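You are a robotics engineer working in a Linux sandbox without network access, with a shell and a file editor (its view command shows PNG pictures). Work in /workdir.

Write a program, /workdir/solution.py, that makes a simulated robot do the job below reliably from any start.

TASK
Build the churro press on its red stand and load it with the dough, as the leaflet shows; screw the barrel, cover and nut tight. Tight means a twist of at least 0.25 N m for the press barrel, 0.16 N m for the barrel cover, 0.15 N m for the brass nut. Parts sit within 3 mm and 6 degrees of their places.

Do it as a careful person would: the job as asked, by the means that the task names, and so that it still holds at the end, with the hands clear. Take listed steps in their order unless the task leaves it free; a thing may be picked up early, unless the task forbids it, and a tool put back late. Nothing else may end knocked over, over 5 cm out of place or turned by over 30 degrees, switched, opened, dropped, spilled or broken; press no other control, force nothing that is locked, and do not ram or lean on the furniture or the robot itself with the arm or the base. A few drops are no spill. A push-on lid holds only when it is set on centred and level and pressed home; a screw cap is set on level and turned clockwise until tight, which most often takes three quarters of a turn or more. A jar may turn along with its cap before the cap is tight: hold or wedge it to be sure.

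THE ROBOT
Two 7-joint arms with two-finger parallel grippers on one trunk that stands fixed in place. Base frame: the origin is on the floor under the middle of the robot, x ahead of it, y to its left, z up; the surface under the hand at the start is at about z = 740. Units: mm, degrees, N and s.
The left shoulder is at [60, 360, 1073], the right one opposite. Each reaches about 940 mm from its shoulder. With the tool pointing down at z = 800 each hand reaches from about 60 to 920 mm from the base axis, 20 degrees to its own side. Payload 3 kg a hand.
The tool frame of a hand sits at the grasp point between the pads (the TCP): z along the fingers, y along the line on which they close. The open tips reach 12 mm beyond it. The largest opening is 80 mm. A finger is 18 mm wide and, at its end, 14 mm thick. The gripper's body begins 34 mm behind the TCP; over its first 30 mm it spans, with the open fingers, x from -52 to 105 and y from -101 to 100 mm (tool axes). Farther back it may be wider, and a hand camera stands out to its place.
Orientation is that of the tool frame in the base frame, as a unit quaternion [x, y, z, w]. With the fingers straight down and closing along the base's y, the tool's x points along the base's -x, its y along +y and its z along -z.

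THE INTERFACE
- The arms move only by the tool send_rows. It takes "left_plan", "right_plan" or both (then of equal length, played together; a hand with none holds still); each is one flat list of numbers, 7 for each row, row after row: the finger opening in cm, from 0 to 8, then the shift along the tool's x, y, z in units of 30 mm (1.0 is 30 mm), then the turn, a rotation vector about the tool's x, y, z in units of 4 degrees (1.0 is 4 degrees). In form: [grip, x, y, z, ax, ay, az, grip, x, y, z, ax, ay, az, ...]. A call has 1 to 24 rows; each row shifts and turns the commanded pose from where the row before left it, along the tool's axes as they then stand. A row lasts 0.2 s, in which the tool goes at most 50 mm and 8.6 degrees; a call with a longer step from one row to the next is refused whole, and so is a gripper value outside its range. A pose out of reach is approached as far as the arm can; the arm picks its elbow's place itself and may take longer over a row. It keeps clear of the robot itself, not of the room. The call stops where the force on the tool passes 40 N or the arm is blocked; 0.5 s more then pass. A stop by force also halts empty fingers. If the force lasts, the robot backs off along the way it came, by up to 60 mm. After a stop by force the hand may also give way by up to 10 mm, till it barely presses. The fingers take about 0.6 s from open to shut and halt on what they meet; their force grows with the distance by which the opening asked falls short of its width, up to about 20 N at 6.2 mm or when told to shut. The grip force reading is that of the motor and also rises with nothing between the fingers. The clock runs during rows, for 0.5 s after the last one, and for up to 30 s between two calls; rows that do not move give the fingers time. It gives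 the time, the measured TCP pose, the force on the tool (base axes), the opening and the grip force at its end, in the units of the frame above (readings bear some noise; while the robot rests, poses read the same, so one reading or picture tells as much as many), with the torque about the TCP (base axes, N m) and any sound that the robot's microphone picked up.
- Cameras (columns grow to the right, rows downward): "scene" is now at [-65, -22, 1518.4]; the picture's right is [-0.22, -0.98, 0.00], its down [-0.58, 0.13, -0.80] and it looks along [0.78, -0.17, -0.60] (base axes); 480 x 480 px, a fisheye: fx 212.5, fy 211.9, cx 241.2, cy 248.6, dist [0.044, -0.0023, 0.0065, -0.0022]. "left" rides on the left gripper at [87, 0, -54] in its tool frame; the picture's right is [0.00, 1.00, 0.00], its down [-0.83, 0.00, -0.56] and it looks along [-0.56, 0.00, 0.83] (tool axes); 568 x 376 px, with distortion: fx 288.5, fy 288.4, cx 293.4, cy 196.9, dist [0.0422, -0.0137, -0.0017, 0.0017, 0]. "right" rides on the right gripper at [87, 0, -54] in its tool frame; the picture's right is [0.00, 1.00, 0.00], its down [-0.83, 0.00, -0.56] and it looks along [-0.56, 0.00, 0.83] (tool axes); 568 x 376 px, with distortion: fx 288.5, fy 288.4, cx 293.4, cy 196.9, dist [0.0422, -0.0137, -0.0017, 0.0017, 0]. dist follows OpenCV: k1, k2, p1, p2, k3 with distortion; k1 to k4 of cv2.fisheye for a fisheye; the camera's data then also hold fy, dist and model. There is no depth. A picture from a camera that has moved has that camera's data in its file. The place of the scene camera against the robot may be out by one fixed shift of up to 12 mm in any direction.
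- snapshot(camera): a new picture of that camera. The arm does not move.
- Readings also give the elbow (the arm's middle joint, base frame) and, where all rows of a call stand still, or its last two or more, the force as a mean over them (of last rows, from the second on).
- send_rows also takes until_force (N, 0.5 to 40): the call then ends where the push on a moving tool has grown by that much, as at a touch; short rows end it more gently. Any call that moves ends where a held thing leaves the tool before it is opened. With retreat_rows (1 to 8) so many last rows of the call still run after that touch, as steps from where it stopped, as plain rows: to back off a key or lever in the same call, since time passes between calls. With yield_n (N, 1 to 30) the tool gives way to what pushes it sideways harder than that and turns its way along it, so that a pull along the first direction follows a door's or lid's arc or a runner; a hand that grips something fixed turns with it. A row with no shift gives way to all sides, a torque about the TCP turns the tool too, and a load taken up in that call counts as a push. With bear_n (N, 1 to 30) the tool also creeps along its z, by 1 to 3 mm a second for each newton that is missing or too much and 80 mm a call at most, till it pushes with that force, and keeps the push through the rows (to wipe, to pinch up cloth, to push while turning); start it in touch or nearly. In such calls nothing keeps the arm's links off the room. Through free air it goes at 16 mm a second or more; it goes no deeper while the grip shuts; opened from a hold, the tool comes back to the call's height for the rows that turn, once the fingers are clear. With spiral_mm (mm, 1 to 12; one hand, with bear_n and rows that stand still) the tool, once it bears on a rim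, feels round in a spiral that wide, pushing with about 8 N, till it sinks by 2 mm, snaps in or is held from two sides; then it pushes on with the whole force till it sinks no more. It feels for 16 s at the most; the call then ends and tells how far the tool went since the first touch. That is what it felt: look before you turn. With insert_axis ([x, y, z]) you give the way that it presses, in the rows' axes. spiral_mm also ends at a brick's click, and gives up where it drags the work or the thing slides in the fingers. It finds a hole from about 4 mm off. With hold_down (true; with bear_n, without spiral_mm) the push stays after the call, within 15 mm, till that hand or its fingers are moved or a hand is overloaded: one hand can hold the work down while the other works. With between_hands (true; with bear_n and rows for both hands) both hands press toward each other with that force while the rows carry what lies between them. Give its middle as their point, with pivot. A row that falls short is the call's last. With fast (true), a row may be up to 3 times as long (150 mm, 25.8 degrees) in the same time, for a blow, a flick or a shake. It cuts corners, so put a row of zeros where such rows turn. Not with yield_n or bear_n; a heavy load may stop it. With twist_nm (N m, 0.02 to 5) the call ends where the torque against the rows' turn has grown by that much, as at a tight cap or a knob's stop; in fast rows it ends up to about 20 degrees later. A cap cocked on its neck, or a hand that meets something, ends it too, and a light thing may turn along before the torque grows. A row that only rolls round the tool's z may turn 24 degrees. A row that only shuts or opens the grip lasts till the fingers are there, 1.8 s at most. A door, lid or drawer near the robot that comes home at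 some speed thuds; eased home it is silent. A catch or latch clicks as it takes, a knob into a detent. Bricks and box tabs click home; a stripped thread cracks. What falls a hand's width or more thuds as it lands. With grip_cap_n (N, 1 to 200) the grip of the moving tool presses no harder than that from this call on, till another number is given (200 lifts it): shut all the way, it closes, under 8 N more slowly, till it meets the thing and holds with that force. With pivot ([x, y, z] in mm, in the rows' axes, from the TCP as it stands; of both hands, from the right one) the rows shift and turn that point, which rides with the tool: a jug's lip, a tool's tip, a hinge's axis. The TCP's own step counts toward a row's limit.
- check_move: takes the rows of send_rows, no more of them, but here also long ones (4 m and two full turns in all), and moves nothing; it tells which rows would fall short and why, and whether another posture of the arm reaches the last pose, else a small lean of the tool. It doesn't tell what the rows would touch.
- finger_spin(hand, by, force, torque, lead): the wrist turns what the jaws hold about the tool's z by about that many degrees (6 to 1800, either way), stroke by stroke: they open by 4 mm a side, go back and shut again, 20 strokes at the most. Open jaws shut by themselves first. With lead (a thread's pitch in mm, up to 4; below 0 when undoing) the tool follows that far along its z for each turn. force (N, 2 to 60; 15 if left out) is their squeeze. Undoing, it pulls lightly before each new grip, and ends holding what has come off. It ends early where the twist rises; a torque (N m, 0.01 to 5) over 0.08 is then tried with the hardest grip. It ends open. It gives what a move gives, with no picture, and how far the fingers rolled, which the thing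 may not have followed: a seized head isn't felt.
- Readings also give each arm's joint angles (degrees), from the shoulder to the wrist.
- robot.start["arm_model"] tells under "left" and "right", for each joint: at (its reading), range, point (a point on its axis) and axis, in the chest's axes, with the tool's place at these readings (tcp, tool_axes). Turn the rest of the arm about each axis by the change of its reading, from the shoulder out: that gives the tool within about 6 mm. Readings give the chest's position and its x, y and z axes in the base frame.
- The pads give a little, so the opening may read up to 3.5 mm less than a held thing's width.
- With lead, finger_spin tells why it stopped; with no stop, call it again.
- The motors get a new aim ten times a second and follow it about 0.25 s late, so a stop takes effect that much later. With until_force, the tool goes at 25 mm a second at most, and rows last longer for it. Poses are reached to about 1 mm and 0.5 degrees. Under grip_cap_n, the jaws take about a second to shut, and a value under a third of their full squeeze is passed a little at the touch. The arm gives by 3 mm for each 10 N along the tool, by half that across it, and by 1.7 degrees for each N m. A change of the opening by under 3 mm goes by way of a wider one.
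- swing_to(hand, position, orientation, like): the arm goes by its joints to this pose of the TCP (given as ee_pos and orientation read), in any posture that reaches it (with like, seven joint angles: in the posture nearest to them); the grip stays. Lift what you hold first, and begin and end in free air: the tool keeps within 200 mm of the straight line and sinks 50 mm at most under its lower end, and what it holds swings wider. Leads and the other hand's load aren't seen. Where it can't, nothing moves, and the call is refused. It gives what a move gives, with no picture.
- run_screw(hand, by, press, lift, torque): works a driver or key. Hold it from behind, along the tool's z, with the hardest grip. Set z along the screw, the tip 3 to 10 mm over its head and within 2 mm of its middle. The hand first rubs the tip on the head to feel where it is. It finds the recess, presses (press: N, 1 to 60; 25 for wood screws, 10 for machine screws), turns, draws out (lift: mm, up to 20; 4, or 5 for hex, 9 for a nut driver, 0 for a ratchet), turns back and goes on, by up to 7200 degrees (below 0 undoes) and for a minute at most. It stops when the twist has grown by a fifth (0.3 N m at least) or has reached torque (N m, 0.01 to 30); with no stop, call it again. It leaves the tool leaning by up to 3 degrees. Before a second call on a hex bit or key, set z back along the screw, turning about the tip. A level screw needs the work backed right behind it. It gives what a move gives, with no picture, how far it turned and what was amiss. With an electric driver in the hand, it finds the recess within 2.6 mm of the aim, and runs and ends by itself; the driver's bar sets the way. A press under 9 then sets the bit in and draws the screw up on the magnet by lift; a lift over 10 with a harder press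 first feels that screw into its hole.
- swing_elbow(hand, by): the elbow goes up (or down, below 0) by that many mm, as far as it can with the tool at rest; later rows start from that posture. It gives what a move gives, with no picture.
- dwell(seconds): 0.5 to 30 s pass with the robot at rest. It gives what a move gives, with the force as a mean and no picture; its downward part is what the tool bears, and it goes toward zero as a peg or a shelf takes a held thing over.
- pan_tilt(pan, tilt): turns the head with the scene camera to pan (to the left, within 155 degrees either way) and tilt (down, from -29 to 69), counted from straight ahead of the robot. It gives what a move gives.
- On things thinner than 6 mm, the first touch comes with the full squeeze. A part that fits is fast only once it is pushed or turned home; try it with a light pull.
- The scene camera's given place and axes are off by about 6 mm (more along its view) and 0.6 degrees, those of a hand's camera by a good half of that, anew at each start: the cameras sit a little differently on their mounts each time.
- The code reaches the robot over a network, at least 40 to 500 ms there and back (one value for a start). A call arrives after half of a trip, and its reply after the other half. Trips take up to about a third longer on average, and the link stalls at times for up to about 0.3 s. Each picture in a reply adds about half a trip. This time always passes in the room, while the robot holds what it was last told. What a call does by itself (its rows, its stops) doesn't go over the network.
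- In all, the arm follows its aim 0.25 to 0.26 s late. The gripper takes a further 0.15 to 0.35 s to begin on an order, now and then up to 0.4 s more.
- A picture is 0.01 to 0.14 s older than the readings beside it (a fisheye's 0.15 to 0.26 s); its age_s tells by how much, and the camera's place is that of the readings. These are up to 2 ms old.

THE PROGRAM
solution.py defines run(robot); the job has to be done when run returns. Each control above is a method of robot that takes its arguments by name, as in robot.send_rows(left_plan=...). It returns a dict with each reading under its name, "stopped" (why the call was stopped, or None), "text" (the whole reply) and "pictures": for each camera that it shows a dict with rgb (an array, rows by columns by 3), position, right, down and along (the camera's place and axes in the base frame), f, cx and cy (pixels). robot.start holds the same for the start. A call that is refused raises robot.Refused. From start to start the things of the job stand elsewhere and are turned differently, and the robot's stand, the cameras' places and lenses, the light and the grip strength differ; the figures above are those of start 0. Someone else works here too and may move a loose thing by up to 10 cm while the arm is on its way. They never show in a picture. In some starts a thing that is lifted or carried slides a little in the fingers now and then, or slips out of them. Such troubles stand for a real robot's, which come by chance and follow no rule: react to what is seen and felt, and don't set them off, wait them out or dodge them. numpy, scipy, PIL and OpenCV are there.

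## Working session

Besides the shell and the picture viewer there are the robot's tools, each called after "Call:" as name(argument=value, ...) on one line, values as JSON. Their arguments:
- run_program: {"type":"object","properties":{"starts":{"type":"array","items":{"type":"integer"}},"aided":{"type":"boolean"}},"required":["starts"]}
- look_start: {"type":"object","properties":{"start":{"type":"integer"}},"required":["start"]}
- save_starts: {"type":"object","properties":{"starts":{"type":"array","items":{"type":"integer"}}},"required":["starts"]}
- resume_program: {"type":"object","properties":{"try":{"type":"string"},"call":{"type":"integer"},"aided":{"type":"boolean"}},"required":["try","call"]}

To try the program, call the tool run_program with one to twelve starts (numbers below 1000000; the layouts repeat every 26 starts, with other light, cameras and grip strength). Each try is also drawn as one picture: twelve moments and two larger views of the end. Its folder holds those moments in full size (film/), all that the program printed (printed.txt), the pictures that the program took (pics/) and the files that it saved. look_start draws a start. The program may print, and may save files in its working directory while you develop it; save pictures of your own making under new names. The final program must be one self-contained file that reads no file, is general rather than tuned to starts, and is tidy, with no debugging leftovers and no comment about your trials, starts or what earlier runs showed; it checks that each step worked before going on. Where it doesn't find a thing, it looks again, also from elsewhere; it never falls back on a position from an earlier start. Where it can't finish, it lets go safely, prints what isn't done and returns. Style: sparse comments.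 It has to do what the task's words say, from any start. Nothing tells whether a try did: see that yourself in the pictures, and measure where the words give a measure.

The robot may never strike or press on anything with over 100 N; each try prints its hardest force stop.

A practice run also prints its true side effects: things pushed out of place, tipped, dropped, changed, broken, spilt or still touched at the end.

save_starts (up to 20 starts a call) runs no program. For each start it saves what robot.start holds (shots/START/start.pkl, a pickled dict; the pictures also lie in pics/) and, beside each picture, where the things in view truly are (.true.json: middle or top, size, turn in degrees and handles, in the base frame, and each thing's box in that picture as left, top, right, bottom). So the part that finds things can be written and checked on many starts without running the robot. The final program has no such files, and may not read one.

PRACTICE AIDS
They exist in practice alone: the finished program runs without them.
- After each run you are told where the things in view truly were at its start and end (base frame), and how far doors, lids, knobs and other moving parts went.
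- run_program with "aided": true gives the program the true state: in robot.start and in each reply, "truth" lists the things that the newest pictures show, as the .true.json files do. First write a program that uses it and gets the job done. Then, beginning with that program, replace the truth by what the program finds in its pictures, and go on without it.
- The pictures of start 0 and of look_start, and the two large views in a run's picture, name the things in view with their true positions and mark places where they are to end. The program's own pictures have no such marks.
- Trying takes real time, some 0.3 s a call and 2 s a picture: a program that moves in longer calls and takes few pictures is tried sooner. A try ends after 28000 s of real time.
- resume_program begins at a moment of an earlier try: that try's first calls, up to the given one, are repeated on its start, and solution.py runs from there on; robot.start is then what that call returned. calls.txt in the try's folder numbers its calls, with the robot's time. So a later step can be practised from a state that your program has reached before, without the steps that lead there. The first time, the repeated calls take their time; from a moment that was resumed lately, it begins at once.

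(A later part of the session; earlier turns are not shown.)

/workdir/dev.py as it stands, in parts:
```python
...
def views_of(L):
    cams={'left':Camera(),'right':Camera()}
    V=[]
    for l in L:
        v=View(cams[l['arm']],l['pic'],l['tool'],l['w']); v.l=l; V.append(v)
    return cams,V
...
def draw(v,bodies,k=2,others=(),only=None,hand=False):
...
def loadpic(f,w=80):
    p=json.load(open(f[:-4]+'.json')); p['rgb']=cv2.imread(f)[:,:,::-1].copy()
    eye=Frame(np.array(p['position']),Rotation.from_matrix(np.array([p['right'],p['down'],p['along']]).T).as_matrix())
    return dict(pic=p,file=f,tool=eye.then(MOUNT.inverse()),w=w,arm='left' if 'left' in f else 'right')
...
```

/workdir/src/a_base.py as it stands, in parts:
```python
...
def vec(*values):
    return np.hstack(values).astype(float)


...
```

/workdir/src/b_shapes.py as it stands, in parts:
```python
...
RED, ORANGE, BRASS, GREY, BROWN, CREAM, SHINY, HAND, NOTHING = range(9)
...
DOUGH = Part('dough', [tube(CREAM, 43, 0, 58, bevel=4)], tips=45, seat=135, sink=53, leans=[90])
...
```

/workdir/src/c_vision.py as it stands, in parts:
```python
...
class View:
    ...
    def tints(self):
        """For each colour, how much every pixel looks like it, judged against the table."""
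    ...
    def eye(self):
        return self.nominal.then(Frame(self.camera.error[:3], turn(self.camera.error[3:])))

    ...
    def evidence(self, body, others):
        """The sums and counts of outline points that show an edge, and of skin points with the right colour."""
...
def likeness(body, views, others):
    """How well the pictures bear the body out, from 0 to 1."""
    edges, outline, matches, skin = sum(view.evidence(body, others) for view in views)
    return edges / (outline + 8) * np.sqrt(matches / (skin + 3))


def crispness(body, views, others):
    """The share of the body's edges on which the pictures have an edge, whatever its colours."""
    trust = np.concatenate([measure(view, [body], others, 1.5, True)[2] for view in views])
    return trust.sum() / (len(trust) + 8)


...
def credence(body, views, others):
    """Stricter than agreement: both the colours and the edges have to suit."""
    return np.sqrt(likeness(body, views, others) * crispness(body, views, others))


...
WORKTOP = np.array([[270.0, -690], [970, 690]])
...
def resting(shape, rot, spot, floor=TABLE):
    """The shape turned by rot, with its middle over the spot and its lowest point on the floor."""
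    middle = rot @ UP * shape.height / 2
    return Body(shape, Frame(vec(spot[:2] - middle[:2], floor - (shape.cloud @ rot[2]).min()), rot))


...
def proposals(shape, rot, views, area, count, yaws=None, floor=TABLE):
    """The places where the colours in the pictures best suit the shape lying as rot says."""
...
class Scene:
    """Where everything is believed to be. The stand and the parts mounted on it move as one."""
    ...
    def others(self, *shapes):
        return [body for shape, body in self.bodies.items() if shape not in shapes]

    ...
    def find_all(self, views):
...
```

Call:
run_program(starts=[208,209,210,211,212,213,214,215,216,217,218,219], aided=false)

```text
start 208: the program ran to its end; ended at 826 s after 420 calls; force stops 0; side effects: none; picture: runs/051_start208/film.png
truly, at the start (base frame, mm): press stand middle [740.0, -176.0, 772.0], turned 143.0 degrees; nozzle collar middle [586.0, -191.0, 753.0], turned 84.0 degrees; star nozzle middle [666.0, -11.0, 747.0], turned -59.0 degrees; sealing ring middle [334.0, 160.0, 743.0], turned 57.0 degrees; dough roll middle [477.0, 207.0, 769.0], turned 79.0 degrees; press plunger middle [780.0, -17.0, 808.0], turned 139.0 degrees; wooden handle middle [665.0, -430.0, 747.0], turned -21.0 degrees; press barrel middle [581.0, 455.0, 797.0], turned -177.0 degrees; barrel cover middle [542.0, 74.0, 752.0], turned -20.0 degrees; brass nut middle [498.0, -150.0, 750.0], turned -156.0 degrees; dough board middle [660.0, 220.0, 746.0], turned -90.0 degrees
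truly, at the end (base frame, mm): press stand middle [740.0, -175.0, 772.0], turned 143.0 degrees; nozzle collar middle [740.0, -175.0, 799.0], turned 142.0 degrees; sealing ring middle [740.0, -176.0, 801.0], turned 96.0 degrees; press plunger middle [740.0, -175.0, 948.0], turned 142.0 degrees; wooden handle middle [740.0, -175.0, 995.0], turned -37.0 degrees; press barrel middle [740.0, -175.0, 861.0], turned -19.0 degrees; barrel cover middle [740.0, -175.0, 921.0], turned 157.0 degrees
press barrel: tight at 0.64 N m
barrel cover: tight at 0.58 N m
brass nut: tight at 0.18 N m
brass nut: tight at 0.22 N m
The press is built, loaded and screwed tight.

start 209: the program ran to its end; ended at 1201 s after 578 calls; force stops 0; side effects: none; picture: runs/051_start209/film.png
truly, at the start (base frame, mm): press stand middle [695.0, -27.0, 772.0], turned 174.0 degrees; nozzle collar middle [492.0, 180.0, 753.0], turned -107.0 degrees; star nozzle middle [552.0, 52.0, 747.0], turned -163.0 degrees; sealing ring middle [580.0, 375.0, 743.0], turned 47.0 degrees; dough roll middle [692.0, 319.0, 781.0], turned 40.0 degrees; press plunger middle [730.0, -382.0, 808.0], turned -10.0 degrees; wooden handle middle [721.0, -134.0, 747.0], turned 176.0 degrees; press barrel middle [654.0, 121.0, 797.0], turned -72.0 degrees; barrel cover middle [567.0, -224.0, 752.0], turned 127.0 degrees; dough board middle [709.0, 288.0, 746.0], turned -97.0 degrees
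truly, at the end (base frame, mm): press stand middle [695.0, -27.0, 772.0], turned 174.0 degrees; nozzle collar middle [695.0, -27.0, 799.0], turned 174.0 degrees; sealing ring middle [695.0, -28.0, 801.0], turned 46.0 degrees; press plunger middle [694.0, -27.0, 948.0], turned -1.0 degrees; wooden handle middle [694.0, -27.0, 995.0], turned 175.0 degrees; press barrel middle [695.0, -27.0, 861.0], turned 136.0 degrees; barrel cover middle [695.0, -27.0, 921.0], turned -73.0 degrees; brass nut middle [694.0, -27.0, 1011.0], turned 116.0 degrees
nozzle collar: the nozzle collar is not where it was
nozzle collar: the nozzle collar slipped out of the fingers
press barrel: tight at 0.73 N m
dough: the dough slipped out of the fingers
barrel cover: tight at 0.53 N m
brass nut: tight at 0.18 N m
brass nut: tight at 0.21 N m
The press is built, loaded and screwed tight.

start 210: the program ran to its end; ended at 1035 s after 545 calls; force stops 0; side effects: none; picture: runs/051_start210/film.png
truly, at the start (base frame, mm): press stand middle [487.0, -185.0, 772.0], turned 78.0 degrees; nozzle collar middle [664.0, 4.0, 753.0], turned 7.0 degrees; star nozzle middle [547.0, 36.0, 747.0], turned 123.0 degrees; sealing ring middle [568.0, 174.0, 743.0], turned 164.0 degrees; dough roll middle [540.0, -44.0, 769.0], turned 31.0 degrees; press plunger middle [800.0, 9.0, 808.0], turned 107.0 degrees; wooden handle middle [632.0, -288.0, 747.0], turned 141.0 degrees; press barrel middle [748.0, -189.0, 797.0], turned 154.0 degrees; barrel cover middle [688.0, -511.0, 752.0], turned -67.0 degrees; brass nut middle [511.0, -312.0, 750.0], turned 46.0 degrees
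truly, at the end (base frame, mm): press stand middle [487.0, -185.0, 772.0], turned 78.0 degrees; nozzle collar middle [487.0, -185.0, 799.0], turned -103.0 degrees; sealing ring middle [487.0, -185.0, 801.0], turned 158.0 degrees; press plunger middle [488.0, -186.0, 948.0], turned -8.0 degrees; wooden handle middle [488.0, -185.0, 995.0], turned 80.0 degrees; press barrel middle [487.0, -185.0, 861.0], turned -10.0 degrees; barrel cover middle [487.0, -185.0, 921.0], turned 20.0 degrees; brass nut middle [488.0, -186.0, 1011.0], turned -132.0 degrees
nozzle collar: the nozzle collar slipped out of the fingers
nozzle collar: the nozzle collar slipped out of the fingers
press barrel: tight at 0.51 N m
dough: the dough slipped out of the fingers
barrel cover: tight at 0.54 N m
brass nut: tight at 0.18 N m
brass nut: tight at 0.20 N m
The press is built, loaded and screwed tight.

start 211: the program ran to its end; ended at 1056 s after 480 calls; force stops 0; side effects: none; picture: runs/051_start211/film.png
truly, at the start (base frame, mm): press stand middle [532.0, -123.0, 772.0], turned -94.0 degrees; nozzle collar middle [562.0, 77.0, 753.0], turned 177.0 degrees; star nozzle middle [619.0, 313.0, 747.0], turned -3.0 degrees; sealing ring middle [428.0, 65.0, 743.0], turned -172.0 degrees; dough roll middle [611.0, 384.0, 769.0], turned 29.0 degrees; press plunger middle [734.0, -74.0, 808.0], turned -135.0 degrees; wooden handle middle [449.0, -364.0, 747.0], turned 31.0 degrees; press barrel middle [767.0, 49.0, 797.0], turned -8.0 degrees; barrel cover middle [733.0, -385.0, 752.0], turned 155.0 degrees; brass nut middle [657.0, -285.0, 750.0], turned -7.0 degrees; dough board middle [710.0, 220.0, 746.0], turned -90.0 degrees
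truly, at the end (base frame, mm): press stand middle [532.0, -123.0, 772.0], turned -94.0 degrees; nozzle collar middle [532.0, -123.0, 799.0], turned 85.0 degrees; sealing ring middle [531.0, -122.0, 801.0], turned -153.0 degrees; press plunger middle [532.0, -123.0, 948.0], turned -5.0 degrees; wooden handle middle [532.0, -123.0, 995.0], turned -95.0 degrees; press barrel middle [532.0, -123.0, 861.0], turned 31.0 degrees; barrel cover middle [532.0, -123.0, 921.0], turned 25.0 degrees; brass nut middle [532.0, -123.0, 1011.0], turned 56.0 degrees
nozzle collar: the nozzle collar slipped out of the fingers
sealing ring: the sealing ring slipped out of the fingers
press barrel: tight at 0.42 N m
barrel cover: the barrel cover has shifted in the fingers
barrel cover: tight at 0.55 N m
brass nut: tight at 0.18 N m
brass nut: tight at 0.21 N m
The press is built, loaded and screwed tight.

start 212: the program ran to its end; ended at 883 s after 402 calls; force stops 0; side effects: none; picture: runs/051_start212/film.png
truly, at the start (base frame, mm): press stand middle [676.0, -67.0, 772.0], turned -91.0 degrees; nozzle collar middle [796.0, 100.0, 753.0], turned 17.0 degrees; star nozzle middle [783.0, -40.0, 747.0], turned -64.0 degrees; sealing ring middle [602.0, 199.0, 743.0], turned -19.0 degrees; dough roll middle [626.0, 244.0, 769.0], turned -46.0 degrees; press plunger middle [540.0, -140.0, 808.0], turned 124.0 degrees; wooden handle middle [756.0, -248.0, 747.0], turned -113.0 degrees; press barrel middle [533.0, -45.0, 797.0], turned 137.0 degrees; barrel cover middle [543.0, 63.0, 752.0], turned 157.0 degrees; dough board middle [710.0, 220.0, 746.0], turned -90.0 degrees
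truly, at the end (base frame, mm): press stand middle [676.0, -67.0, 772.0], turned -91.0 degrees; nozzle collar middle [676.0, -68.0, 799.0], turned -92.0 degrees; sealing ring middle [675.0, -67.0, 801.0], turned -106.0 degrees; press plunger middle [676.0, -67.0, 948.0], turned -3.0 degrees; wooden handle middle [676.0, -68.0, 995.0], turned -93.0 degrees; press barrel middle [676.0, -68.0, 861.0], turned -162.0 degrees; barrel cover middle [676.0, -68.0, 921.0], turned -152.0 degrees; brass nut middle [676.0, -67.0, 1011.0], turned 50.0 degrees
press barrel: tight at 0.49 N m
barrel cover: tight at 0.57 N m
brass nut: tight at 0.19 N m
brass nut: tight at 0.23 N m
The press is built, loaded and screwed tight.

start 213: the program ran to its end; ended at 1107 s after 498 calls; force stops 0; side effects: none; picture: runs/051_start213/film.png
truly, at the start (base frame, mm): press stand middle [752.0, 11.0, 772.0], turned -114.0 degrees; nozzle collar middle [563.0, 102.0, 753.0], turned -50.0 degrees; star nozzle middle [405.0, 120.0, 747.0], turned 24.0 degrees; sealing ring middle [678.0, 478.0, 743.0], turned 143.0 degrees; dough roll middle [478.0, 444.0, 769.0], turned 53.0 degrees; press plunger middle [771.0, -138.0, 808.0], turned 116.0 degrees; wooden handle middle [714.0, -285.0, 747.0], turned -59.0 degrees; press barrel middle [546.0, 293.0, 797.0], turned 64.0 degrees; barrel cover middle [512.0, -142.0, 752.0], turned 33.0 degrees; brass nut middle [656.0, -380.0, 750.0], turned 11.0 degrees; dough board middle [660.0, 320.0, 746.0], turned -90.0 degrees
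truly, at the end (base frame, mm): press stand middle [752.0, 11.0, 772.0], turned -114.0 degrees; nozzle collar middle [752.0, 11.0, 799.0], turned 65.0 degrees; sealing ring middle [751.0, 11.0, 801.0], turned 123.0 degrees; wooden handle middle [751.0, 12.0, 995.0], turned -112.0 degrees; press barrel middle [752.0, 11.0, 861.0], turned -160.0 degrees; barrel cover middle [752.0, 11.0, 921.0], turned 47.0 degrees; brass nut middle [752.0, 12.0, 1011.0], turned -111.0 degrees
star nozzle: the star nozzle is not where it was
press barrel: tight at 0.47 N m
barrel cover: tight at 0.34 N m
brass nut: tight at 0.19 N m
brass nut: tight at 0.23 N m
The press is built, loaded and screwed tight.

start 214: the program ran to its end; ended at 1039 s after 453 calls; force stops 0; side effects: none; picture: runs/051_start214/film.png
truly, at the start (base frame, mm): press stand middle [759.0, 72.0, 772.0], turned 177.0 degrees; nozzle collar middle [476.0, 243.0, 753.0], turned 24.0 degrees; star nozzle middle [481.0, 11.0, 747.0], turned -157.0 degrees; sealing ring middle [472.0, 381.0, 743.0], turned 54.0 degrees; dough roll middle [603.0, 441.0, 769.0], turned 65.0 degrees; press plunger middle [765.0, -63.0, 808.0], turned 69.0 degrees; wooden handle middle [580.0, -239.0, 747.0], turned -166.0 degrees; press barrel middle [826.0, 375.0, 797.0], turned 169.0 degrees; barrel cover middle [564.0, 0.0, 752.0], turned -114.0 degrees; brass nut middle [711.0, -290.0, 750.0], turned 42.0 degrees; dough board middle [710.0, 320.0, 746.0], turned -90.0 degrees
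truly, at the end (base frame, mm): press stand middle [758.0, 72.0, 772.0], turned 177.0 degrees; nozzle collar middle [758.0, 73.0, 799.0], turned -3.0 degrees; sealing ring middle [758.0, 72.0, 801.0], turned 60.0 degrees; press plunger middle [758.0, 72.0, 948.0], turned 173.0 degrees; wooden handle middle [758.0, 72.0, 995.0], turned -3.0 degrees; press barrel middle [758.0, 73.0, 861.0], turned -144.0 degrees; barrel cover middle [758.0, 73.0, 921.0], turned -133.0 degrees; brass nut middle [758.0, 72.0, 1011.0], turned -174.0 degrees
press barrel: tight at 0.42 N m
barrel cover: tight at 0.34 N m
brass nut: tight at 0.19 N m
brass nut: tight at 0.21 N m
The press is built, loaded and screwed tight.

start 215: the program ran to its end; ended at 1940 s after 1130 calls; force stops 0; side effects: none; picture: runs/051_start215/film.png
truly, at the start (base frame, mm): press stand middle [588.0, 21.0, 772.0], turned 53.0 degrees; nozzle collar middle [768.0, 2.0, 753.0], turned -112.0 degrees; star nozzle middle [756.0, 320.0, 747.0], turned 170.0 degrees; sealing ring middle [437.0, 198.0, 743.0], turned -9.0 degrees; dough roll middle [513.0, 276.0, 769.0], turned -71.0 degrees; press plunger middle [768.0, -203.0, 808.0], turned 179.0 degrees; wooden handle middle [474.0, -384.0, 747.0], turned 126.0 degrees; press barrel middle [537.0, 369.0, 797.0], turned -77.0 degrees; barrel cover middle [596.0, -309.0, 752.0], turned -109.0 degrees; brass nut middle [563.0, -192.0, 750.0], turned 41.0 degrees; dough board middle [710.0, 220.0, 746.0], turned -90.0 degrees; churro press leaflet middle [973.0, -208.0, 873.0], turned -91.0 degrees
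truly, at the end (base frame, mm): press stand middle [588.0, 21.0, 772.0], turned 53.0 degrees; nozzle collar middle [709.0, -30.0, 753.0], turned -132.0 degrees; star nozzle middle [756.0, 320.0, 747.0], turned 170.0 degrees; sealing ring middle [437.0, 198.0, 743.0], turned -9.0 degrees; dough roll middle [513.0, 276.0, 769.0], turned -71.0 degrees; press plunger middle [768.0, -203.0, 808.0], turned 179.0 degrees; wooden handle middle [474.0, -384.0, 747.0], turned 126.0 degrees; press barrel middle [537.0, 369.0, 797.0], turned -77.0 degrees; barrel cover middle [596.0, -309.0, 752.0], turned -109.0 degrees; brass nut middle [563.0, -192.0, 750.0], turned 41.0 degrees
nozzle collar: the nozzle collar slipped out of the fingers
nozzle collar: not found: nozzle collar
nozzle collar: not found: nozzle collar
nozzle collar: not found: nozzle collar
nozzle collar: not found: nozzle collar
nozzle collar: not found: nozzle collar
nozzle collar: not found: nozzle collar
nozzle collar: not found: nozzle collar
nozzle collar: not found: nozzle collar
nozzle collar: not found: nozzle collar
gave up on this step: nozzle collar. Not done: nozzle collar, star nozzle, sealing ring, press barrel, dough, plunger, barrel cover, handle, brass nut

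start 216: the program ran to its end; ended at 1275 s after 638 calls; force stops 0; side effects: none; picture: runs/051_start216/film.png
truly, at the start (base frame, mm): press stand middle [722.0, 1.0, 772.0], turned 55.0 degrees; nozzle collar middle [580.0, 239.0, 753.0], turned -88.0 degrees; star nozzle middle [670.0, 161.0, 747.0], turned 86.0 degrees; sealing ring middle [483.0, 427.0, 743.0], turned 26.0 degrees; dough roll middle [601.0, 361.0, 769.0], turned -107.0 degrees; press plunger middle [869.0, -191.0, 808.0], turned 12.0 degrees; wooden handle middle [574.0, -286.0, 747.0], turned -87.0 degrees; press barrel middle [499.0, -6.0, 797.0], turned -118.0 degrees; barrel cover middle [481.0, 133.0, 752.0], turned 42.0 degrees; brass nut middle [694.0, -185.0, 750.0], turned 83.0 degrees; dough board middle [710.0, 320.0, 746.0], turned -90.0 degrees
truly, at the end (base frame, mm): press stand middle [722.0, 2.0, 772.0], turned 55.0 degrees; nozzle collar middle [721.0, 1.0, 799.0], turned -125.0 degrees; sealing ring middle [721.0, 2.0, 801.0], turned -104.0 degrees; wooden handle middle [722.0, 1.0, 995.0], turned -125.0 degrees; press barrel middle [721.0, 1.0, 861.0], turned 91.0 degrees; barrel cover middle [721.0, 1.0, 921.0], turned 140.0 degrees; brass nut middle [722.0, 1.0, 1011.0], turned 160.0 degrees
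sealing ring: the sealing ring slipped out of the fingers
sealing ring: the sealing ring has shifted in the fingers
press barrel: tight at 0.49 N m
barrel cover: tight at 0.53 N m
handle: the handle slipped out of the fingers
handle: the handle slipped out of the fingers
brass nut: tight at 0.18 N m
The press is built, loaded and screwed tight.

start 217: the program ran to its end; ended at 1137 s after 531 calls; force stops 0; side effects: none; picture: runs/051_start217/film.png
truly, at the start (base frame, mm): press stand middle [526.0, -90.0, 772.0], turned -135.0 degrees; nozzle collar middle [558.0, 194.0, 753.0], turned 80.0 degrees; star nozzle middle [792.0, 69.0, 747.0], turned 40.0 degrees; sealing ring middle [633.0, 411.0, 743.0], turned 2.0 degrees; dough roll middle [554.0, 367.0, 769.0], turned 153.0 degrees; press plunger middle [713.0, 4.0, 808.0], turned 149.0 degrees; wooden handle middle [709.0, -322.0, 747.0], turned -84.0 degrees; press barrel middle [697.0, 176.0, 797.0], turned 146.0 degrees; barrel cover middle [546.0, 68.0, 752.0], turned -161.0 degrees; brass nut middle [764.0, -279.0, 750.0], turned -35.0 degrees; dough board middle [760.0, 320.0, 746.0], turned -90.0 degrees
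truly, at the end (base frame, mm): press stand middle [526.0, -90.0, 772.0], turned -135.0 degrees; nozzle collar middle [526.0, -90.0, 799.0], turned 44.0 degrees; sealing ring middle [526.0, -91.0, 801.0], turned 18.0 degrees; wooden handle middle [525.0, -89.0, 995.0], turned -135.0 degrees; press barrel middle [526.0, -90.0, 861.0], turned -177.0 degrees; barrel cover middle [526.0, -90.0, 921.0], turned -150.0 degrees; brass nut middle [525.0, -89.0, 1011.0], turned -15.0 degrees
sealing ring: the sealing ring slipped out of the fingers
press barrel: tight at 0.48 N m
barrel cover: the barrel cover slipped out of the fingers
barrel cover: tight at 0.59 N m
brass nut: the brass nut slipped out of the fingers
brass nut: tight at 0.19 N m
brass nut: tight at 0.32 N m
The press is built, loaded and screwed tight.

start 218: the program ran to its end; ended at 306 s after 154 calls; force stops 0; side effects: none; picture: runs/051_start218/film.png
truly, at the start (base frame, mm): press stand middle [746.0, -28.0, 772.0], turned 38.0 degrees; nozzle collar middle [555.0, 168.0, 753.0], turned -90.0 degrees; star nozzle middle [478.0, 80.0, 747.0], turned 52.0 degrees; sealing ring middle [664.0, 389.0, 743.0], turned 3.0 degrees; dough roll middle [473.0, 253.0, 769.0], turned -94.0 degrees; press plunger middle [489.0, -76.0, 808.0], turned 69.0 degrees; wooden handle middle [611.0, -343.0, 747.0], turned -77.0 degrees; press barrel middle [646.0, 130.0, 797.0], turned 100.0 degrees; barrel cover middle [598.0, 44.0, 752.0], turned 92.0 degrees; brass nut middle [704.0, -171.0, 750.0], turned 102.0 degrees; dough board middle [660.0, 270.0, 746.0], turned -90.0 degrees
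truly, at the end (base frame, mm): press stand middle [746.0, -28.0, 772.0], turned 38.0 degrees; nozzle collar middle [555.0, 168.0, 753.0], turned -90.0 degrees; star nozzle middle [478.0, 80.0, 747.0], turned 52.0 degrees; sealing ring middle [664.0, 389.0, 743.0], turned 3.0 degrees; dough roll middle [473.0, 253.0, 769.0], turned -94.0 degrees; press plunger middle [489.0, -76.0, 808.0], turned 69.0 degrees; wooden handle middle [611.0, -343.0, 747.0], turned -77.0 degrees; press barrel middle [646.0, 130.0, 797.0], turned 100.0 degrees; barrel cover middle [598.0, 44.0, 752.0], turned 92.0 degrees; brass nut middle [704.0, -171.0, 750.0], turned 102.0 degrees
finding the parts: not found: dough
finding the parts: not found: dough
gave up on this step: finding the parts. Not done: nozzle collar, star nozzle, sealing ring, press barrel, dough, plunger, barrel cover, handle, brass nut

start 219: the program ran to its end; ended at 1376 s after 687 calls; force stops 0; side effects: none; picture: runs/051_start219/film.png
truly, at the start (base frame, mm): press stand middle [764.0, -207.0, 772.0], turned 146.0 degrees; nozzle collar middle [559.0, 376.0, 753.0], turned -159.0 degrees; star nozzle middle [724.0, -5.0, 747.0], turned -120.0 degrees; sealing ring middle [393.0, 156.0, 743.0], turned 112.0 degrees; dough roll middle [819.0, 372.0, 761.0], turned 0.0 degrees; press plunger middle [609.0, -208.0, 808.0], turned -13.0 degrees; wooden handle middle [476.0, -364.0, 747.0], turned -173.0 degrees; press barrel middle [521.0, 103.0, 797.0], turned -100.0 degrees; barrel cover middle [627.0, -34.0, 752.0], turned 48.0 degrees; brass nut middle [580.0, -501.0, 750.0], turned -4.0 degrees; dough board middle [796.0, 240.0, 746.0], turned -66.0 degrees
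truly, at the end (base frame, mm): press stand middle [764.0, -207.0, 772.0], turned 146.0 degrees; nozzle collar middle [763.0, -206.0, 799.0], turned -35.0 degrees; sealing ring middle [763.0, -206.0, 801.0], turned 97.0 degrees; press plunger middle [763.0, -206.0, 948.0], turned 144.0 degrees; wooden handle middle [762.0, -206.0, 995.0], turned 146.0 degrees; press barrel middle [763.0, -206.0, 861.0], turned -89.0 degrees; barrel cover middle [763.0, -206.0, 921.0], turned 92.0 degrees
press barrel: tight at 0.44 N m
dough: the dough slipped out of the fingers
barrel cover: tight at 0.37 N m
handle: the handle slipped out of the fingers
brass nut: the brass nut slipped out of the fingers
brass nut: tight at 0.19 N m
brass nut: tight at 0.20 N m
The press is built, loaded and screwed tight.
```

```bash
cd /workdir && ls runs/051_start215 runs/051_start218 && ls runs/051_start218/pics | head -80 && cat dev.py devhooks.py sv.py
```

```text
runs/051_start215:
calls.txt
film
film.png
pics
printed.txt
solution.py

runs/051_start218:
calls.txt
film
film.png
pics
printed.txt
solution.py
000_left.json
000_left.png
000_right.json
000_right.png
000_scene.json
000_scene.png
005_left.json
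005_left.png
008_left.json
008_left.png
012_left.json
012_left.png
014_left.json
014_left.png
020_right.json
020_right.png
024_right.json
024_right.png
026_right.json
026_right.png
029_right.json
029_right.png
036_left.json
036_left.png
038_left.json
038_left.png
042_left.json
042_left.png
046_left.json
046_left.png
051_right.json
051_right.png
054_right.json
054_right.png
057_right.json
057_right.png
061_right.json
061_right.png
065_left.json
065_left.png
070_left.json
070_left.png
074_left.json
074_left.png
078_left.json
078_left.png
083_right.json
083_right.png
088_right.json
088_right.png
091_right.json
091_right.png
095_right.json
095_right.png
102_left.json
102_left.png
106_left.json
106_left.png
108_left.json
108_left.png
110_left.json
110_left.png
114_right.json
114_right.png
117_right.json
117_right.png
121_right.json
121_right.png
123_right.json
123_right.png
129_left.json
129_left.png
131_left.json
131_left.png
135_left.json
135_left.png
138_left.json
138_left.png
143_right.json
143_right.png
import json,glob,pickle,sys,os,time
SRC=''.join(open(f).read() for f in sorted(glob.glob('/workdir/'+os.environ.get('SRC','src')+'/[a-c]_*.py')) if 'motion' not in f)
exec(compile(SRC,'SRC','exec'))
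np.set_printoptions(precision=2, suppress=True, linewidth=200)
SH=dict(stand=STAND,collar=COLLAR,nozzle=NOZZLE,ring=RING,barrel=BARREL,roll=DOUGH,plunger=PLUNGER,cover=COVER,handle=HANDLE,nut=NUT,board=BOARD)
def tbody(t):
    sh=SH.get(t['name'].split()[-1])
    if sh is None: return None
    R=about_z(t['yaw'])
    if t['tilt']>3: R=about_z(t['yaw'])@about_y(t['tilt'])
    c=np.array(t['centre'],float)
    H={STAND:64,NUT:19}.get(sh,sh.height)
    pos=c-R[:,2]*H/2
    if t['tilt']<=1:
        for z in (740,752):
            if abs(pos[2]-z)<1: pos[2]=z
    return Body(sh,Frame(pos,R))
def loadrun(d):
    L=json.load(open(d+'/log.json'))
    fs=sorted(f for f in glob.glob(d+'/pics/*.png') if 'scene' not in f and '/000_' not in f)
    for l,f in zip(L,fs):
        p=json.load(open(f[:-4]+'.json')); p['rgb']=cv2.imread(f)[:,:,::-1].copy(); l['pic']=p; l['file']=f
        l['tool']=Frame(np.array(l['pos']),np.array(l['rot']))
    return L
RUNS=sorted(glob.glob('/workdir/runs/019_*')+glob.glob('/workdir/runs/020_*'))
def views_of(L):
    cams={'left':Camera(),'right':Camera()}
    V=[]
    for l in L:
        v=View(cams[l['arm']],l['pic'],l['tool'],l['w']); v.l=l; V.append(v)
    return cams,V
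def truths(L):
    T={}
    for l in L:
        for t in l['truth']: T[t['name'].split()[-1]]=t
    return T
def draw(v,bodies,k=2,others=(),only=None,hand=False):
    im=cv2.resize(v.l['pic']['rgb'][:,:,::-1],None,fx=k,fy=k,interpolation=cv2.INTER_CUBIC)
    for b in (only or bodies):
        c=v.contour([b],[o for o in bodies if o is not b]+list(others))
        for p,i,o in zip(c.pixels,c.inner,c.outer):
            cv2.circle(im,tuple(np.round(((p+0.5)*k-0.5)*16).astype(int)),int(9*max(1,k/3)),(0,255,0) if i!=o and i<SHINY else (255,255,0),-1,cv2.LINE_AA,4)
    if hand:
        for p in v.project(v.hand.frame.points(v.hand.shape.rims[0])): cv2.circle(im,tuple(np.round(p*k).astype(int)),1,(255,0,255),-1)
    return im
def crop(v,b,bodies,size=300,pad=1.15):
    P=v.project(b.cloud); c=(P.min(0)+P.max(0))/2; h=max((P.max(0)-P.min(0)).max()/2*pad,12); k=size/2/h
    M=np.array([[k,0,size/2-c[0]*k],[0,k,size/2-c[1]*k]])
    im=cv2.warpAffine(v.l['pic']['rgb'][:,:,::-1],M,(size,size),flags=cv2.INTER_CUBIC)
    ct=v.contour([b],[o for o in bodies if o.shape is not b.shape])
    for p,i,o in zip(ct.pixels,ct.inner,ct.outer):
        cv2.circle(im,tuple(np.round((M@[*p,1])*16).astype(int)),11,(0,255,0) if i!=o and i<SHINY else (255,255,0),-1,cv2.LINE_AA,4)
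    return im
MOUNT=Frame(vec(87,0,-54),Rotation.from_matrix(np.array([[0,1,0],[-0.83,0,-0.56],[-0.56,0,0.83]]).T).as_matrix())
def loadpic(f,w=80):
    p=json.load(open(f[:-4]+'.json')); p['rgb']=cv2.imread(f)[:,:,::-1].copy()
    eye=Frame(np.array(p['position']),Rotation.from_matrix(np.array([p['right'],p['down'],p['along']]).T).as_matrix())
    return dict(pic=p,file=f,tool=eye.then(MOUNT.inverse()),w=w,arm='left' if 'left' in f else 'right')
ALL={s.name:s for s in [*SH.values(),LEAFLET]}
def loadshots(run):
    d='/workdir/runs/'+run; S=pickle.load(open(d+'/shots.pkl','rb'))
    fs=sorted((f for f in glob.glob(d+'/pics/*.png') if 'scene' not in f and '/000_' not in f),key=lambda f:int(os.path.basename(f).split('_')[0]))
    for s,f in zip(S,fs): s['file']=f
    return {s['n']:s for s in S}
def shotview(s):
    f=s['file']; p=json.load(open(f[:-4]+'.json')); p['rgb']=cv2.imread(f)[:,:,::-1].copy()
    cam=Camera(); cam.table=s['table']; cam.error=s['error']; v=View(cam,p,Frame(*s['tool']),s['w']); v.l=dict(pic=p)
    sc=Scene(); sc.bodies={ALL[k]:Body(ALL[k],Frame(*f)) for k,f in s['bodies'].items()}; sc.mounted=[ALL[k] for k in s['mounted']]
    return v,sc


# ---- development hooks
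import functools, json, pickle, time, traceback
np.set_printoptions(precision=1, suppress=True, linewidth=220)
_LOG = open('log.txt', 'w')
_S = dict(depth=0, n=0, truth={}, job=None, shots=[], pics=0)
_SH = dict(stand=STAND, collar=COLLAR, nozzle=NOZZLE, ring=RING, barrel=BARREL, roll=DOUGH, plunger=PLUNGER, cover=COVER, handle=HANDLE, nut=NUT, board=BOARD)


def _log(*a):
    print(' ' * _S['depth'] + ' '.join(str(x) for x in a), file=_LOG, flush=True)


def _fmt(x):
    if isinstance(x, Shape): return x.name
    if isinstance(x, Arm): return x.name
    if isinstance(x, Pose): return '(%s y%.1f t%.1f)' % (x.pos, x.yaw, x.tilt)
    if isinstance(x, Move): return 'Move(%.1f %s %s o%.0f %s)' % (x.cost, x.arm.name, _fmt(x.pose), x.opening or 0, _fmt(x.end_yaw))
    if isinstance(x, Body): return '<%s %s y%.0f l%.1f>' % (x.shape.name, x.middle, x.frame.yaw, x.frame.lean)
    if isinstance(x, float): return '%.3g' % x
    if isinstance(x, (list, tuple)): return '[' + ' '.join(map(_fmt, x)) + ']'
    if isinstance(x, View) or callable(x): return ''
    return str(x)


_call = Link.__call__


def _logged_call(self, control, **kw):
    _S['n'] += 1
    try:
        r = _call(self, control, **kw)
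    except Trouble as e:
        _log('#%d REFUSED' % _S['n'], control, e); raise
    if control == 'snapshot':
        _S['seen'] = r.get('truth') or []
        return r
    job = _S['job']
    names = [k[:-5] for k in kw if k.endswith('_plan')] or ([kw['hand']] if 'hand' in kw else ['left', 'right'])
    known = ('chest', 'head', 'elbow', 'joint', 'time', 'ee_pos', 'orientation', 'force', 'torque', 'opening', 'stopped in', 'stops so', 'truth')
    extra = [l for l in r['text'].split('\n') if l and not any(k in l.split(':')[0] for k in known)]
    s = '#%d t%.1f %s' % (_S['n'], r['time'], control[:5])
    for a in job.arms:
        if a.name in names:
            m = a.read('wrist_torque')
            s += ' %s%s %s F%s M[%.2f %.2f %.2f] w%.1f' % (a.name[0], len(kw.get(a.name + '_plan', [])) // 7 or '', _fmt(a.pose), a.read('force'), *m, a.opening)
    _log(s, *['%s=%s' % (k, _fmt(v)) for k, v in kw.items() if not k.endswith('_plan') and k not in ('insert_axis', 'hand', 'position', 'orientation', 'like')], *(['j', job.arms[kw['hand'] == 'right'].read('joint angles').round()] if 'like' in kw else []), *[e[:200] for e in extra], ('STOP ' + r['stopped'][:110]) if r['stopped'] else '')
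    return r


Link.__call__ = _logged_call


def _trace(cls, name):
    f = getattr(cls, name)

    @functools.wraps(f)
    def g(self, *a, **k):
        _log('>', name, *map(_fmt, a), *['%s=%s' % (x, _fmt(y)) for x, y in k.items()])
        _S['depth'] += 1
        try:
            r = f(self, *a, **k)
        except Trouble as e:
            _S['depth'] -= 1; _log('!', name, e); raise
        _S['depth'] -= 1
        if r is not None and not isinstance(r, list): _log('<', name, _fmt(r))
        return r
    setattr(cls, name, g)


for _n, _f in list(vars(Job).items()):
    if callable(_f) and not _n.startswith('_') and _n not in ('photograph', 'park', 'persist', 'work', 'at_press', 'turning_pose', 'watch_load'):
        _trace(Job, _n)
for _n in ('find', 'confirm', 'track', 'track_press', 'find_on_press', 'examine', 'handle_on_press', 'calibrate', 'shifted_load'):
    if hasattr(Scene, _n): _trace(Scene, _n)
_trace(Arm, 'wiggle')
_photo = Job.photograph


def _pack(scene):
    return {s.name: (b.frame.pos, b.frame.rot) for s, b in scene.bodies.items()}


def _compare(job, things):
    out = []
    for t in things:
        sh = _SH.get(t['name'].split()[-1])
        if sh in job.scene.bodies:
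            b = job.scene.bodies[sh]
            d = b.middle - t['centre']
            dy = wrap(b.frame.yaw - t['yaw'], 180) if sh.period else 0
            if norm(d) > 1.6 or abs(dy) > 1.5 or t['tilt'] > 1 or sh in job.scene.mounted[-1:]:
                out.append('%s d%s dy%.0f T%s y%.0f t%.0f;' % (t['name'].split()[-1], d, dy, np.array(t['centre']), t['yaw'], t['tilt']))
    if out: _log('TRUTH', *out)


def _logged_photo(self, arm):
    load, arm.load = arm.load, None
    try: v = _photo(self, arm)
    finally: arm.load = load
    if load: self.scene.bodies[load.shape] = arm.held
    _S['shots'].append(dict(n=_S['n'], arm=arm.name, tool=tuple(arm.frame), w=arm.opening, error=v.camera.error, table=v.camera.table,
                            bodies=_pack(self.scene), mounted=[p.name for p in self.scene.mounted], truth=_S['seen'], held=arm.load and arm.load.shape.name))
    _log('photo #%d' % _S['n'], arm.name, 'j', arm.read('joint angles').round())
    if load: self.watch_load(arm, v)
    return v


Job.photograph = _logged_photo


def _after(cls, name):
    f = getattr(cls, name)

    def g(self, *a, **k):
        try:
            return f(self, *a, **k)
        finally:
            _compare(_S['job'], _S.get('seen', []))
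    setattr(cls, name, g)


for _n in ('look', 'check', 'get_bearings', 'inspect', 'survey'):
    _after(Job, _n)
_init = Job.__init__


def _logged_init(self, robot):
    _S['job'] = self
    _init(self, robot)


Job.__init__ = _logged_init
_run = run


def run(robot):
    try:
        _run(robot)
    except Exception:
        _log(traceback.format_exc()); print(traceback.format_exc()[-700:])
    finally:
        pickle.dump(_S['shots'], open('shots.pkl', 'wb'))
        print('t=%.0f calls=%d cpu=%.0f' % (_S['job'].link.now['time'], _S['n'], time.process_time()))
from dev import *
run=sys.argv[1]; S=loadshots(run); ims=[]
for n in sys.argv[2:]:
    raw=n.endswith('r'); s=S[int(n.rstrip('r'))]; v,sc=shotview(s)
    im=draw(v,[] if raw else [b for b in sc.bodies.values() if b.shape is not LEAFLET],k=1.3); cv2.putText(im,n,(5,20),0,0.7,(0,0,255),2); ims.append(im)
if len(ims)%2 and len(ims)>1: ims.append(ims[0]*0)
cv2.imwrite('/workdir/view.png',np.vstack([np.hstack(ims[i:i+2]) for i in range(0,len(ims),2)]))
```

View /workdir/runs/051_start215/film.png

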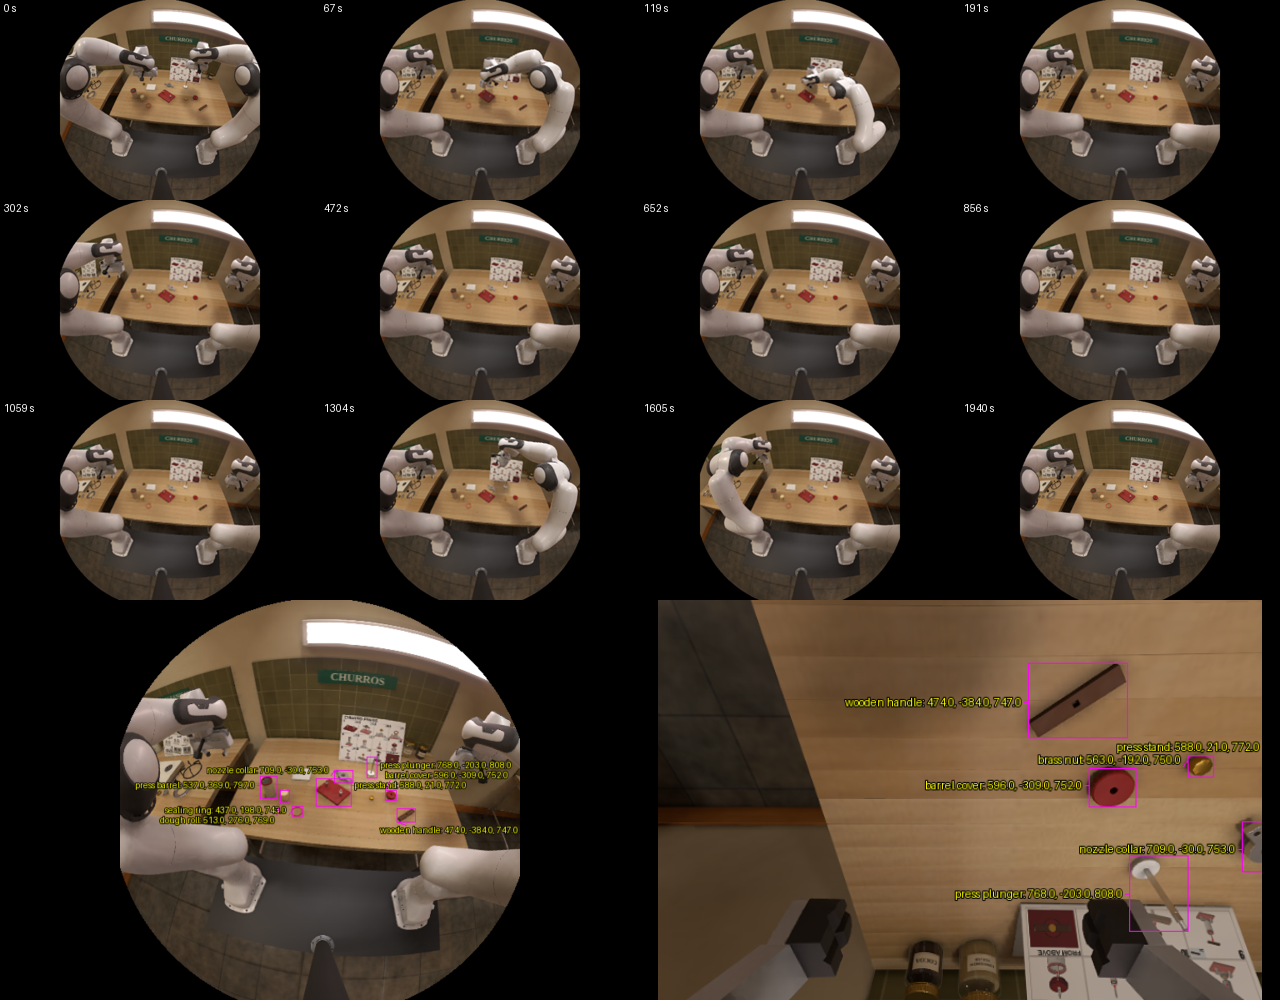

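View /workdir/runs/051_start218/film.png

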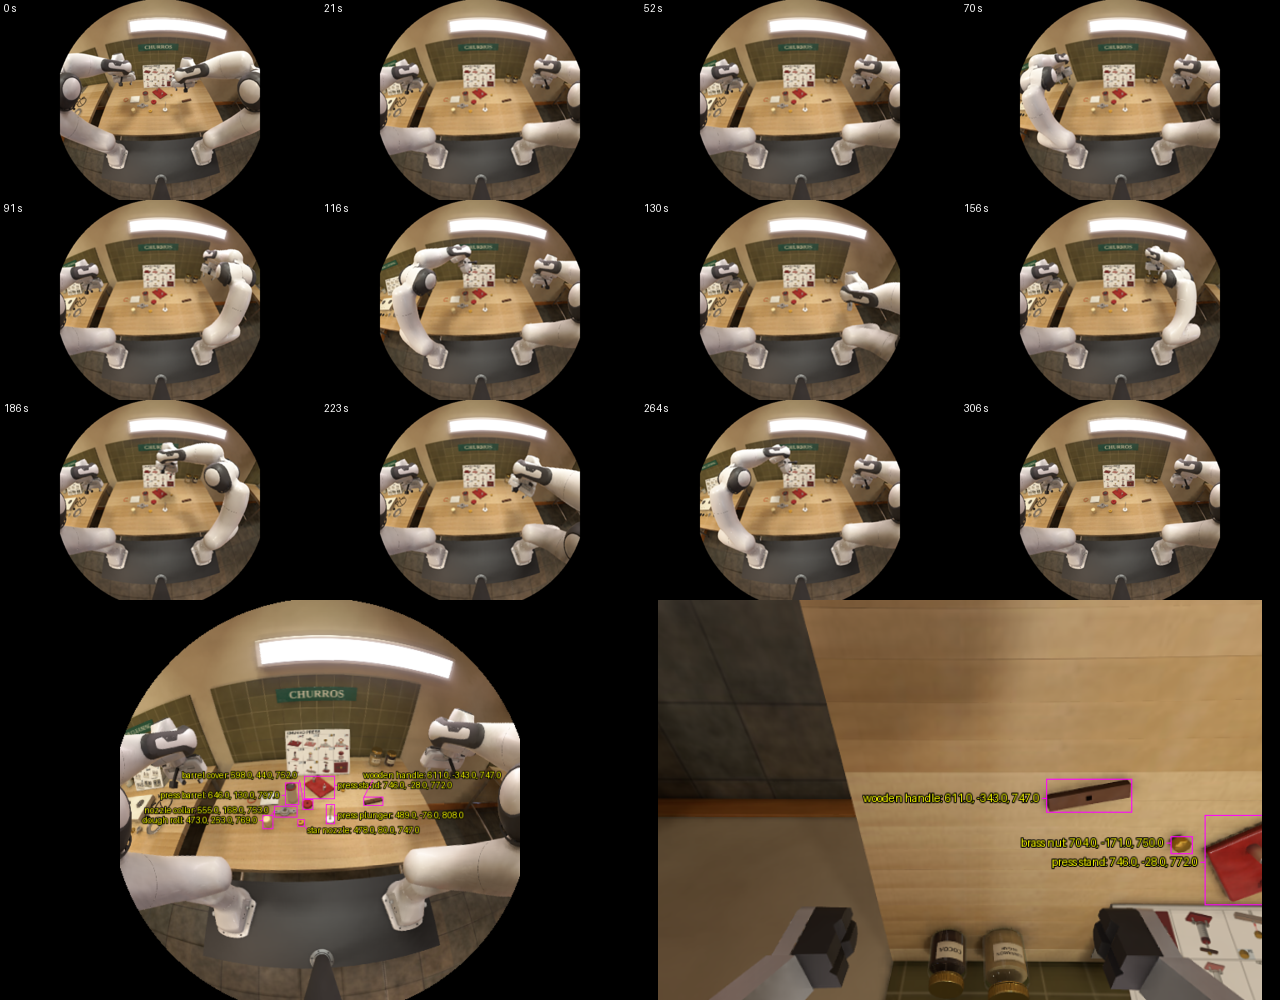

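```bash
cd /workdir && export OMP_NUM_THREADS=1 OPENBLAS_NUM_THREADS=1 && cat > t_218.py <<'EOF'
from dev import *
def pics(run):
    return sorted((f for f in glob.glob('/workdir/runs/'+run+'/pics/*.png') if 'scene' not in f and '/000_' not in f),key=lambda f:int(os.path.basename(f).split('_')[0]))
if __name__=='__main__':
    fs=pics('051_start218')[:8]
    cams,V=views_of([loadpic(f) for f in fs])
    sc=Scene(); sc.find_all(V)
    print([s.name for s in sc.missing], {k:(c.table,c.error) for k,c in cams.items()})
    b=resting(DOUGH,np.eye(3),vec(473,253))
    for v in V:
        print(v.l['file'][-14:], v.evidence(b,sc.others()), crispness(b,[v],sc.others()))
    print(credence(b,V,sc.others()),likeness(b,V,sc.others()))
    for s,p in proposals(DOUGH,np.eye(3),V,WORKTOP,15): print(s,p.middle)
    ims=[]
    for v in V[:4]:
        t=np.uint8(v.tints[CREAM]*255)
        ims.append(np.hstack([draw(v,[b],k=1),cv2.cvtColor(t,cv2.COLOR_GRAY2BGR)]))
    cv2.imwrite('view.png',np.vstack(ims[:3]))
EOF
python t_218.py
```

```text
['dough'] {'left': (array([0.27, 0.42, 4.96], dtype=float32), array([ 4.28, -1.  ,  0.02, -0.49, -0.13, -0.09])), 'right': (array([0.22, 0.39, 5.  ], dtype=float32), array([-1.12, -1.34,  1.11,  0.02, -0.06, -0.12]))}
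s/005_left.png [ 54.77  73.   297.5  403.  ] 0.7620493
s/008_left.png [ 40.14  72.   139.08 387.  ] 0.830087
s/012_left.png [0. 0. 0. 0.] 0.0
s/014_left.png [ 65.69  77.   227.86 309.  ] 0.30974302
/020_right.png [0. 0. 0. 0.] 0.0
/024_right.png [ 13.84  72.    45.91 279.  ] 0.436294
/026_right.png [0. 0. 0. 0.] 0.0
/029_right.png [0. 0. 0. 0.] 0.0
0.5086544843293151 0.4142736869863743
0.4118357 [471. 255. 769.]
0.36548957 [ 915. -459.  769.]
0.32616818 [ 918. -387.  769.]
0.30504844 [ 954. -513.  769.]
0.2993357 [ 951. -624.  769.]
0.2962978 [495. 672. 769.]
0.2680992 [843. 609. 769.]
0.2210197 [528. -78. 769.]
0.20599553 [954. 501. 769.]
0.19129944 [ 954. -303.  769.]
0.1854169 [909. 498. 769.]
0.18075974 [ 435. -105.  769.]
0.17765725 [801. 609. 769.]
0.16802031 [870. 501. 769.]
0.15330404 [531. 450. 769.]
```

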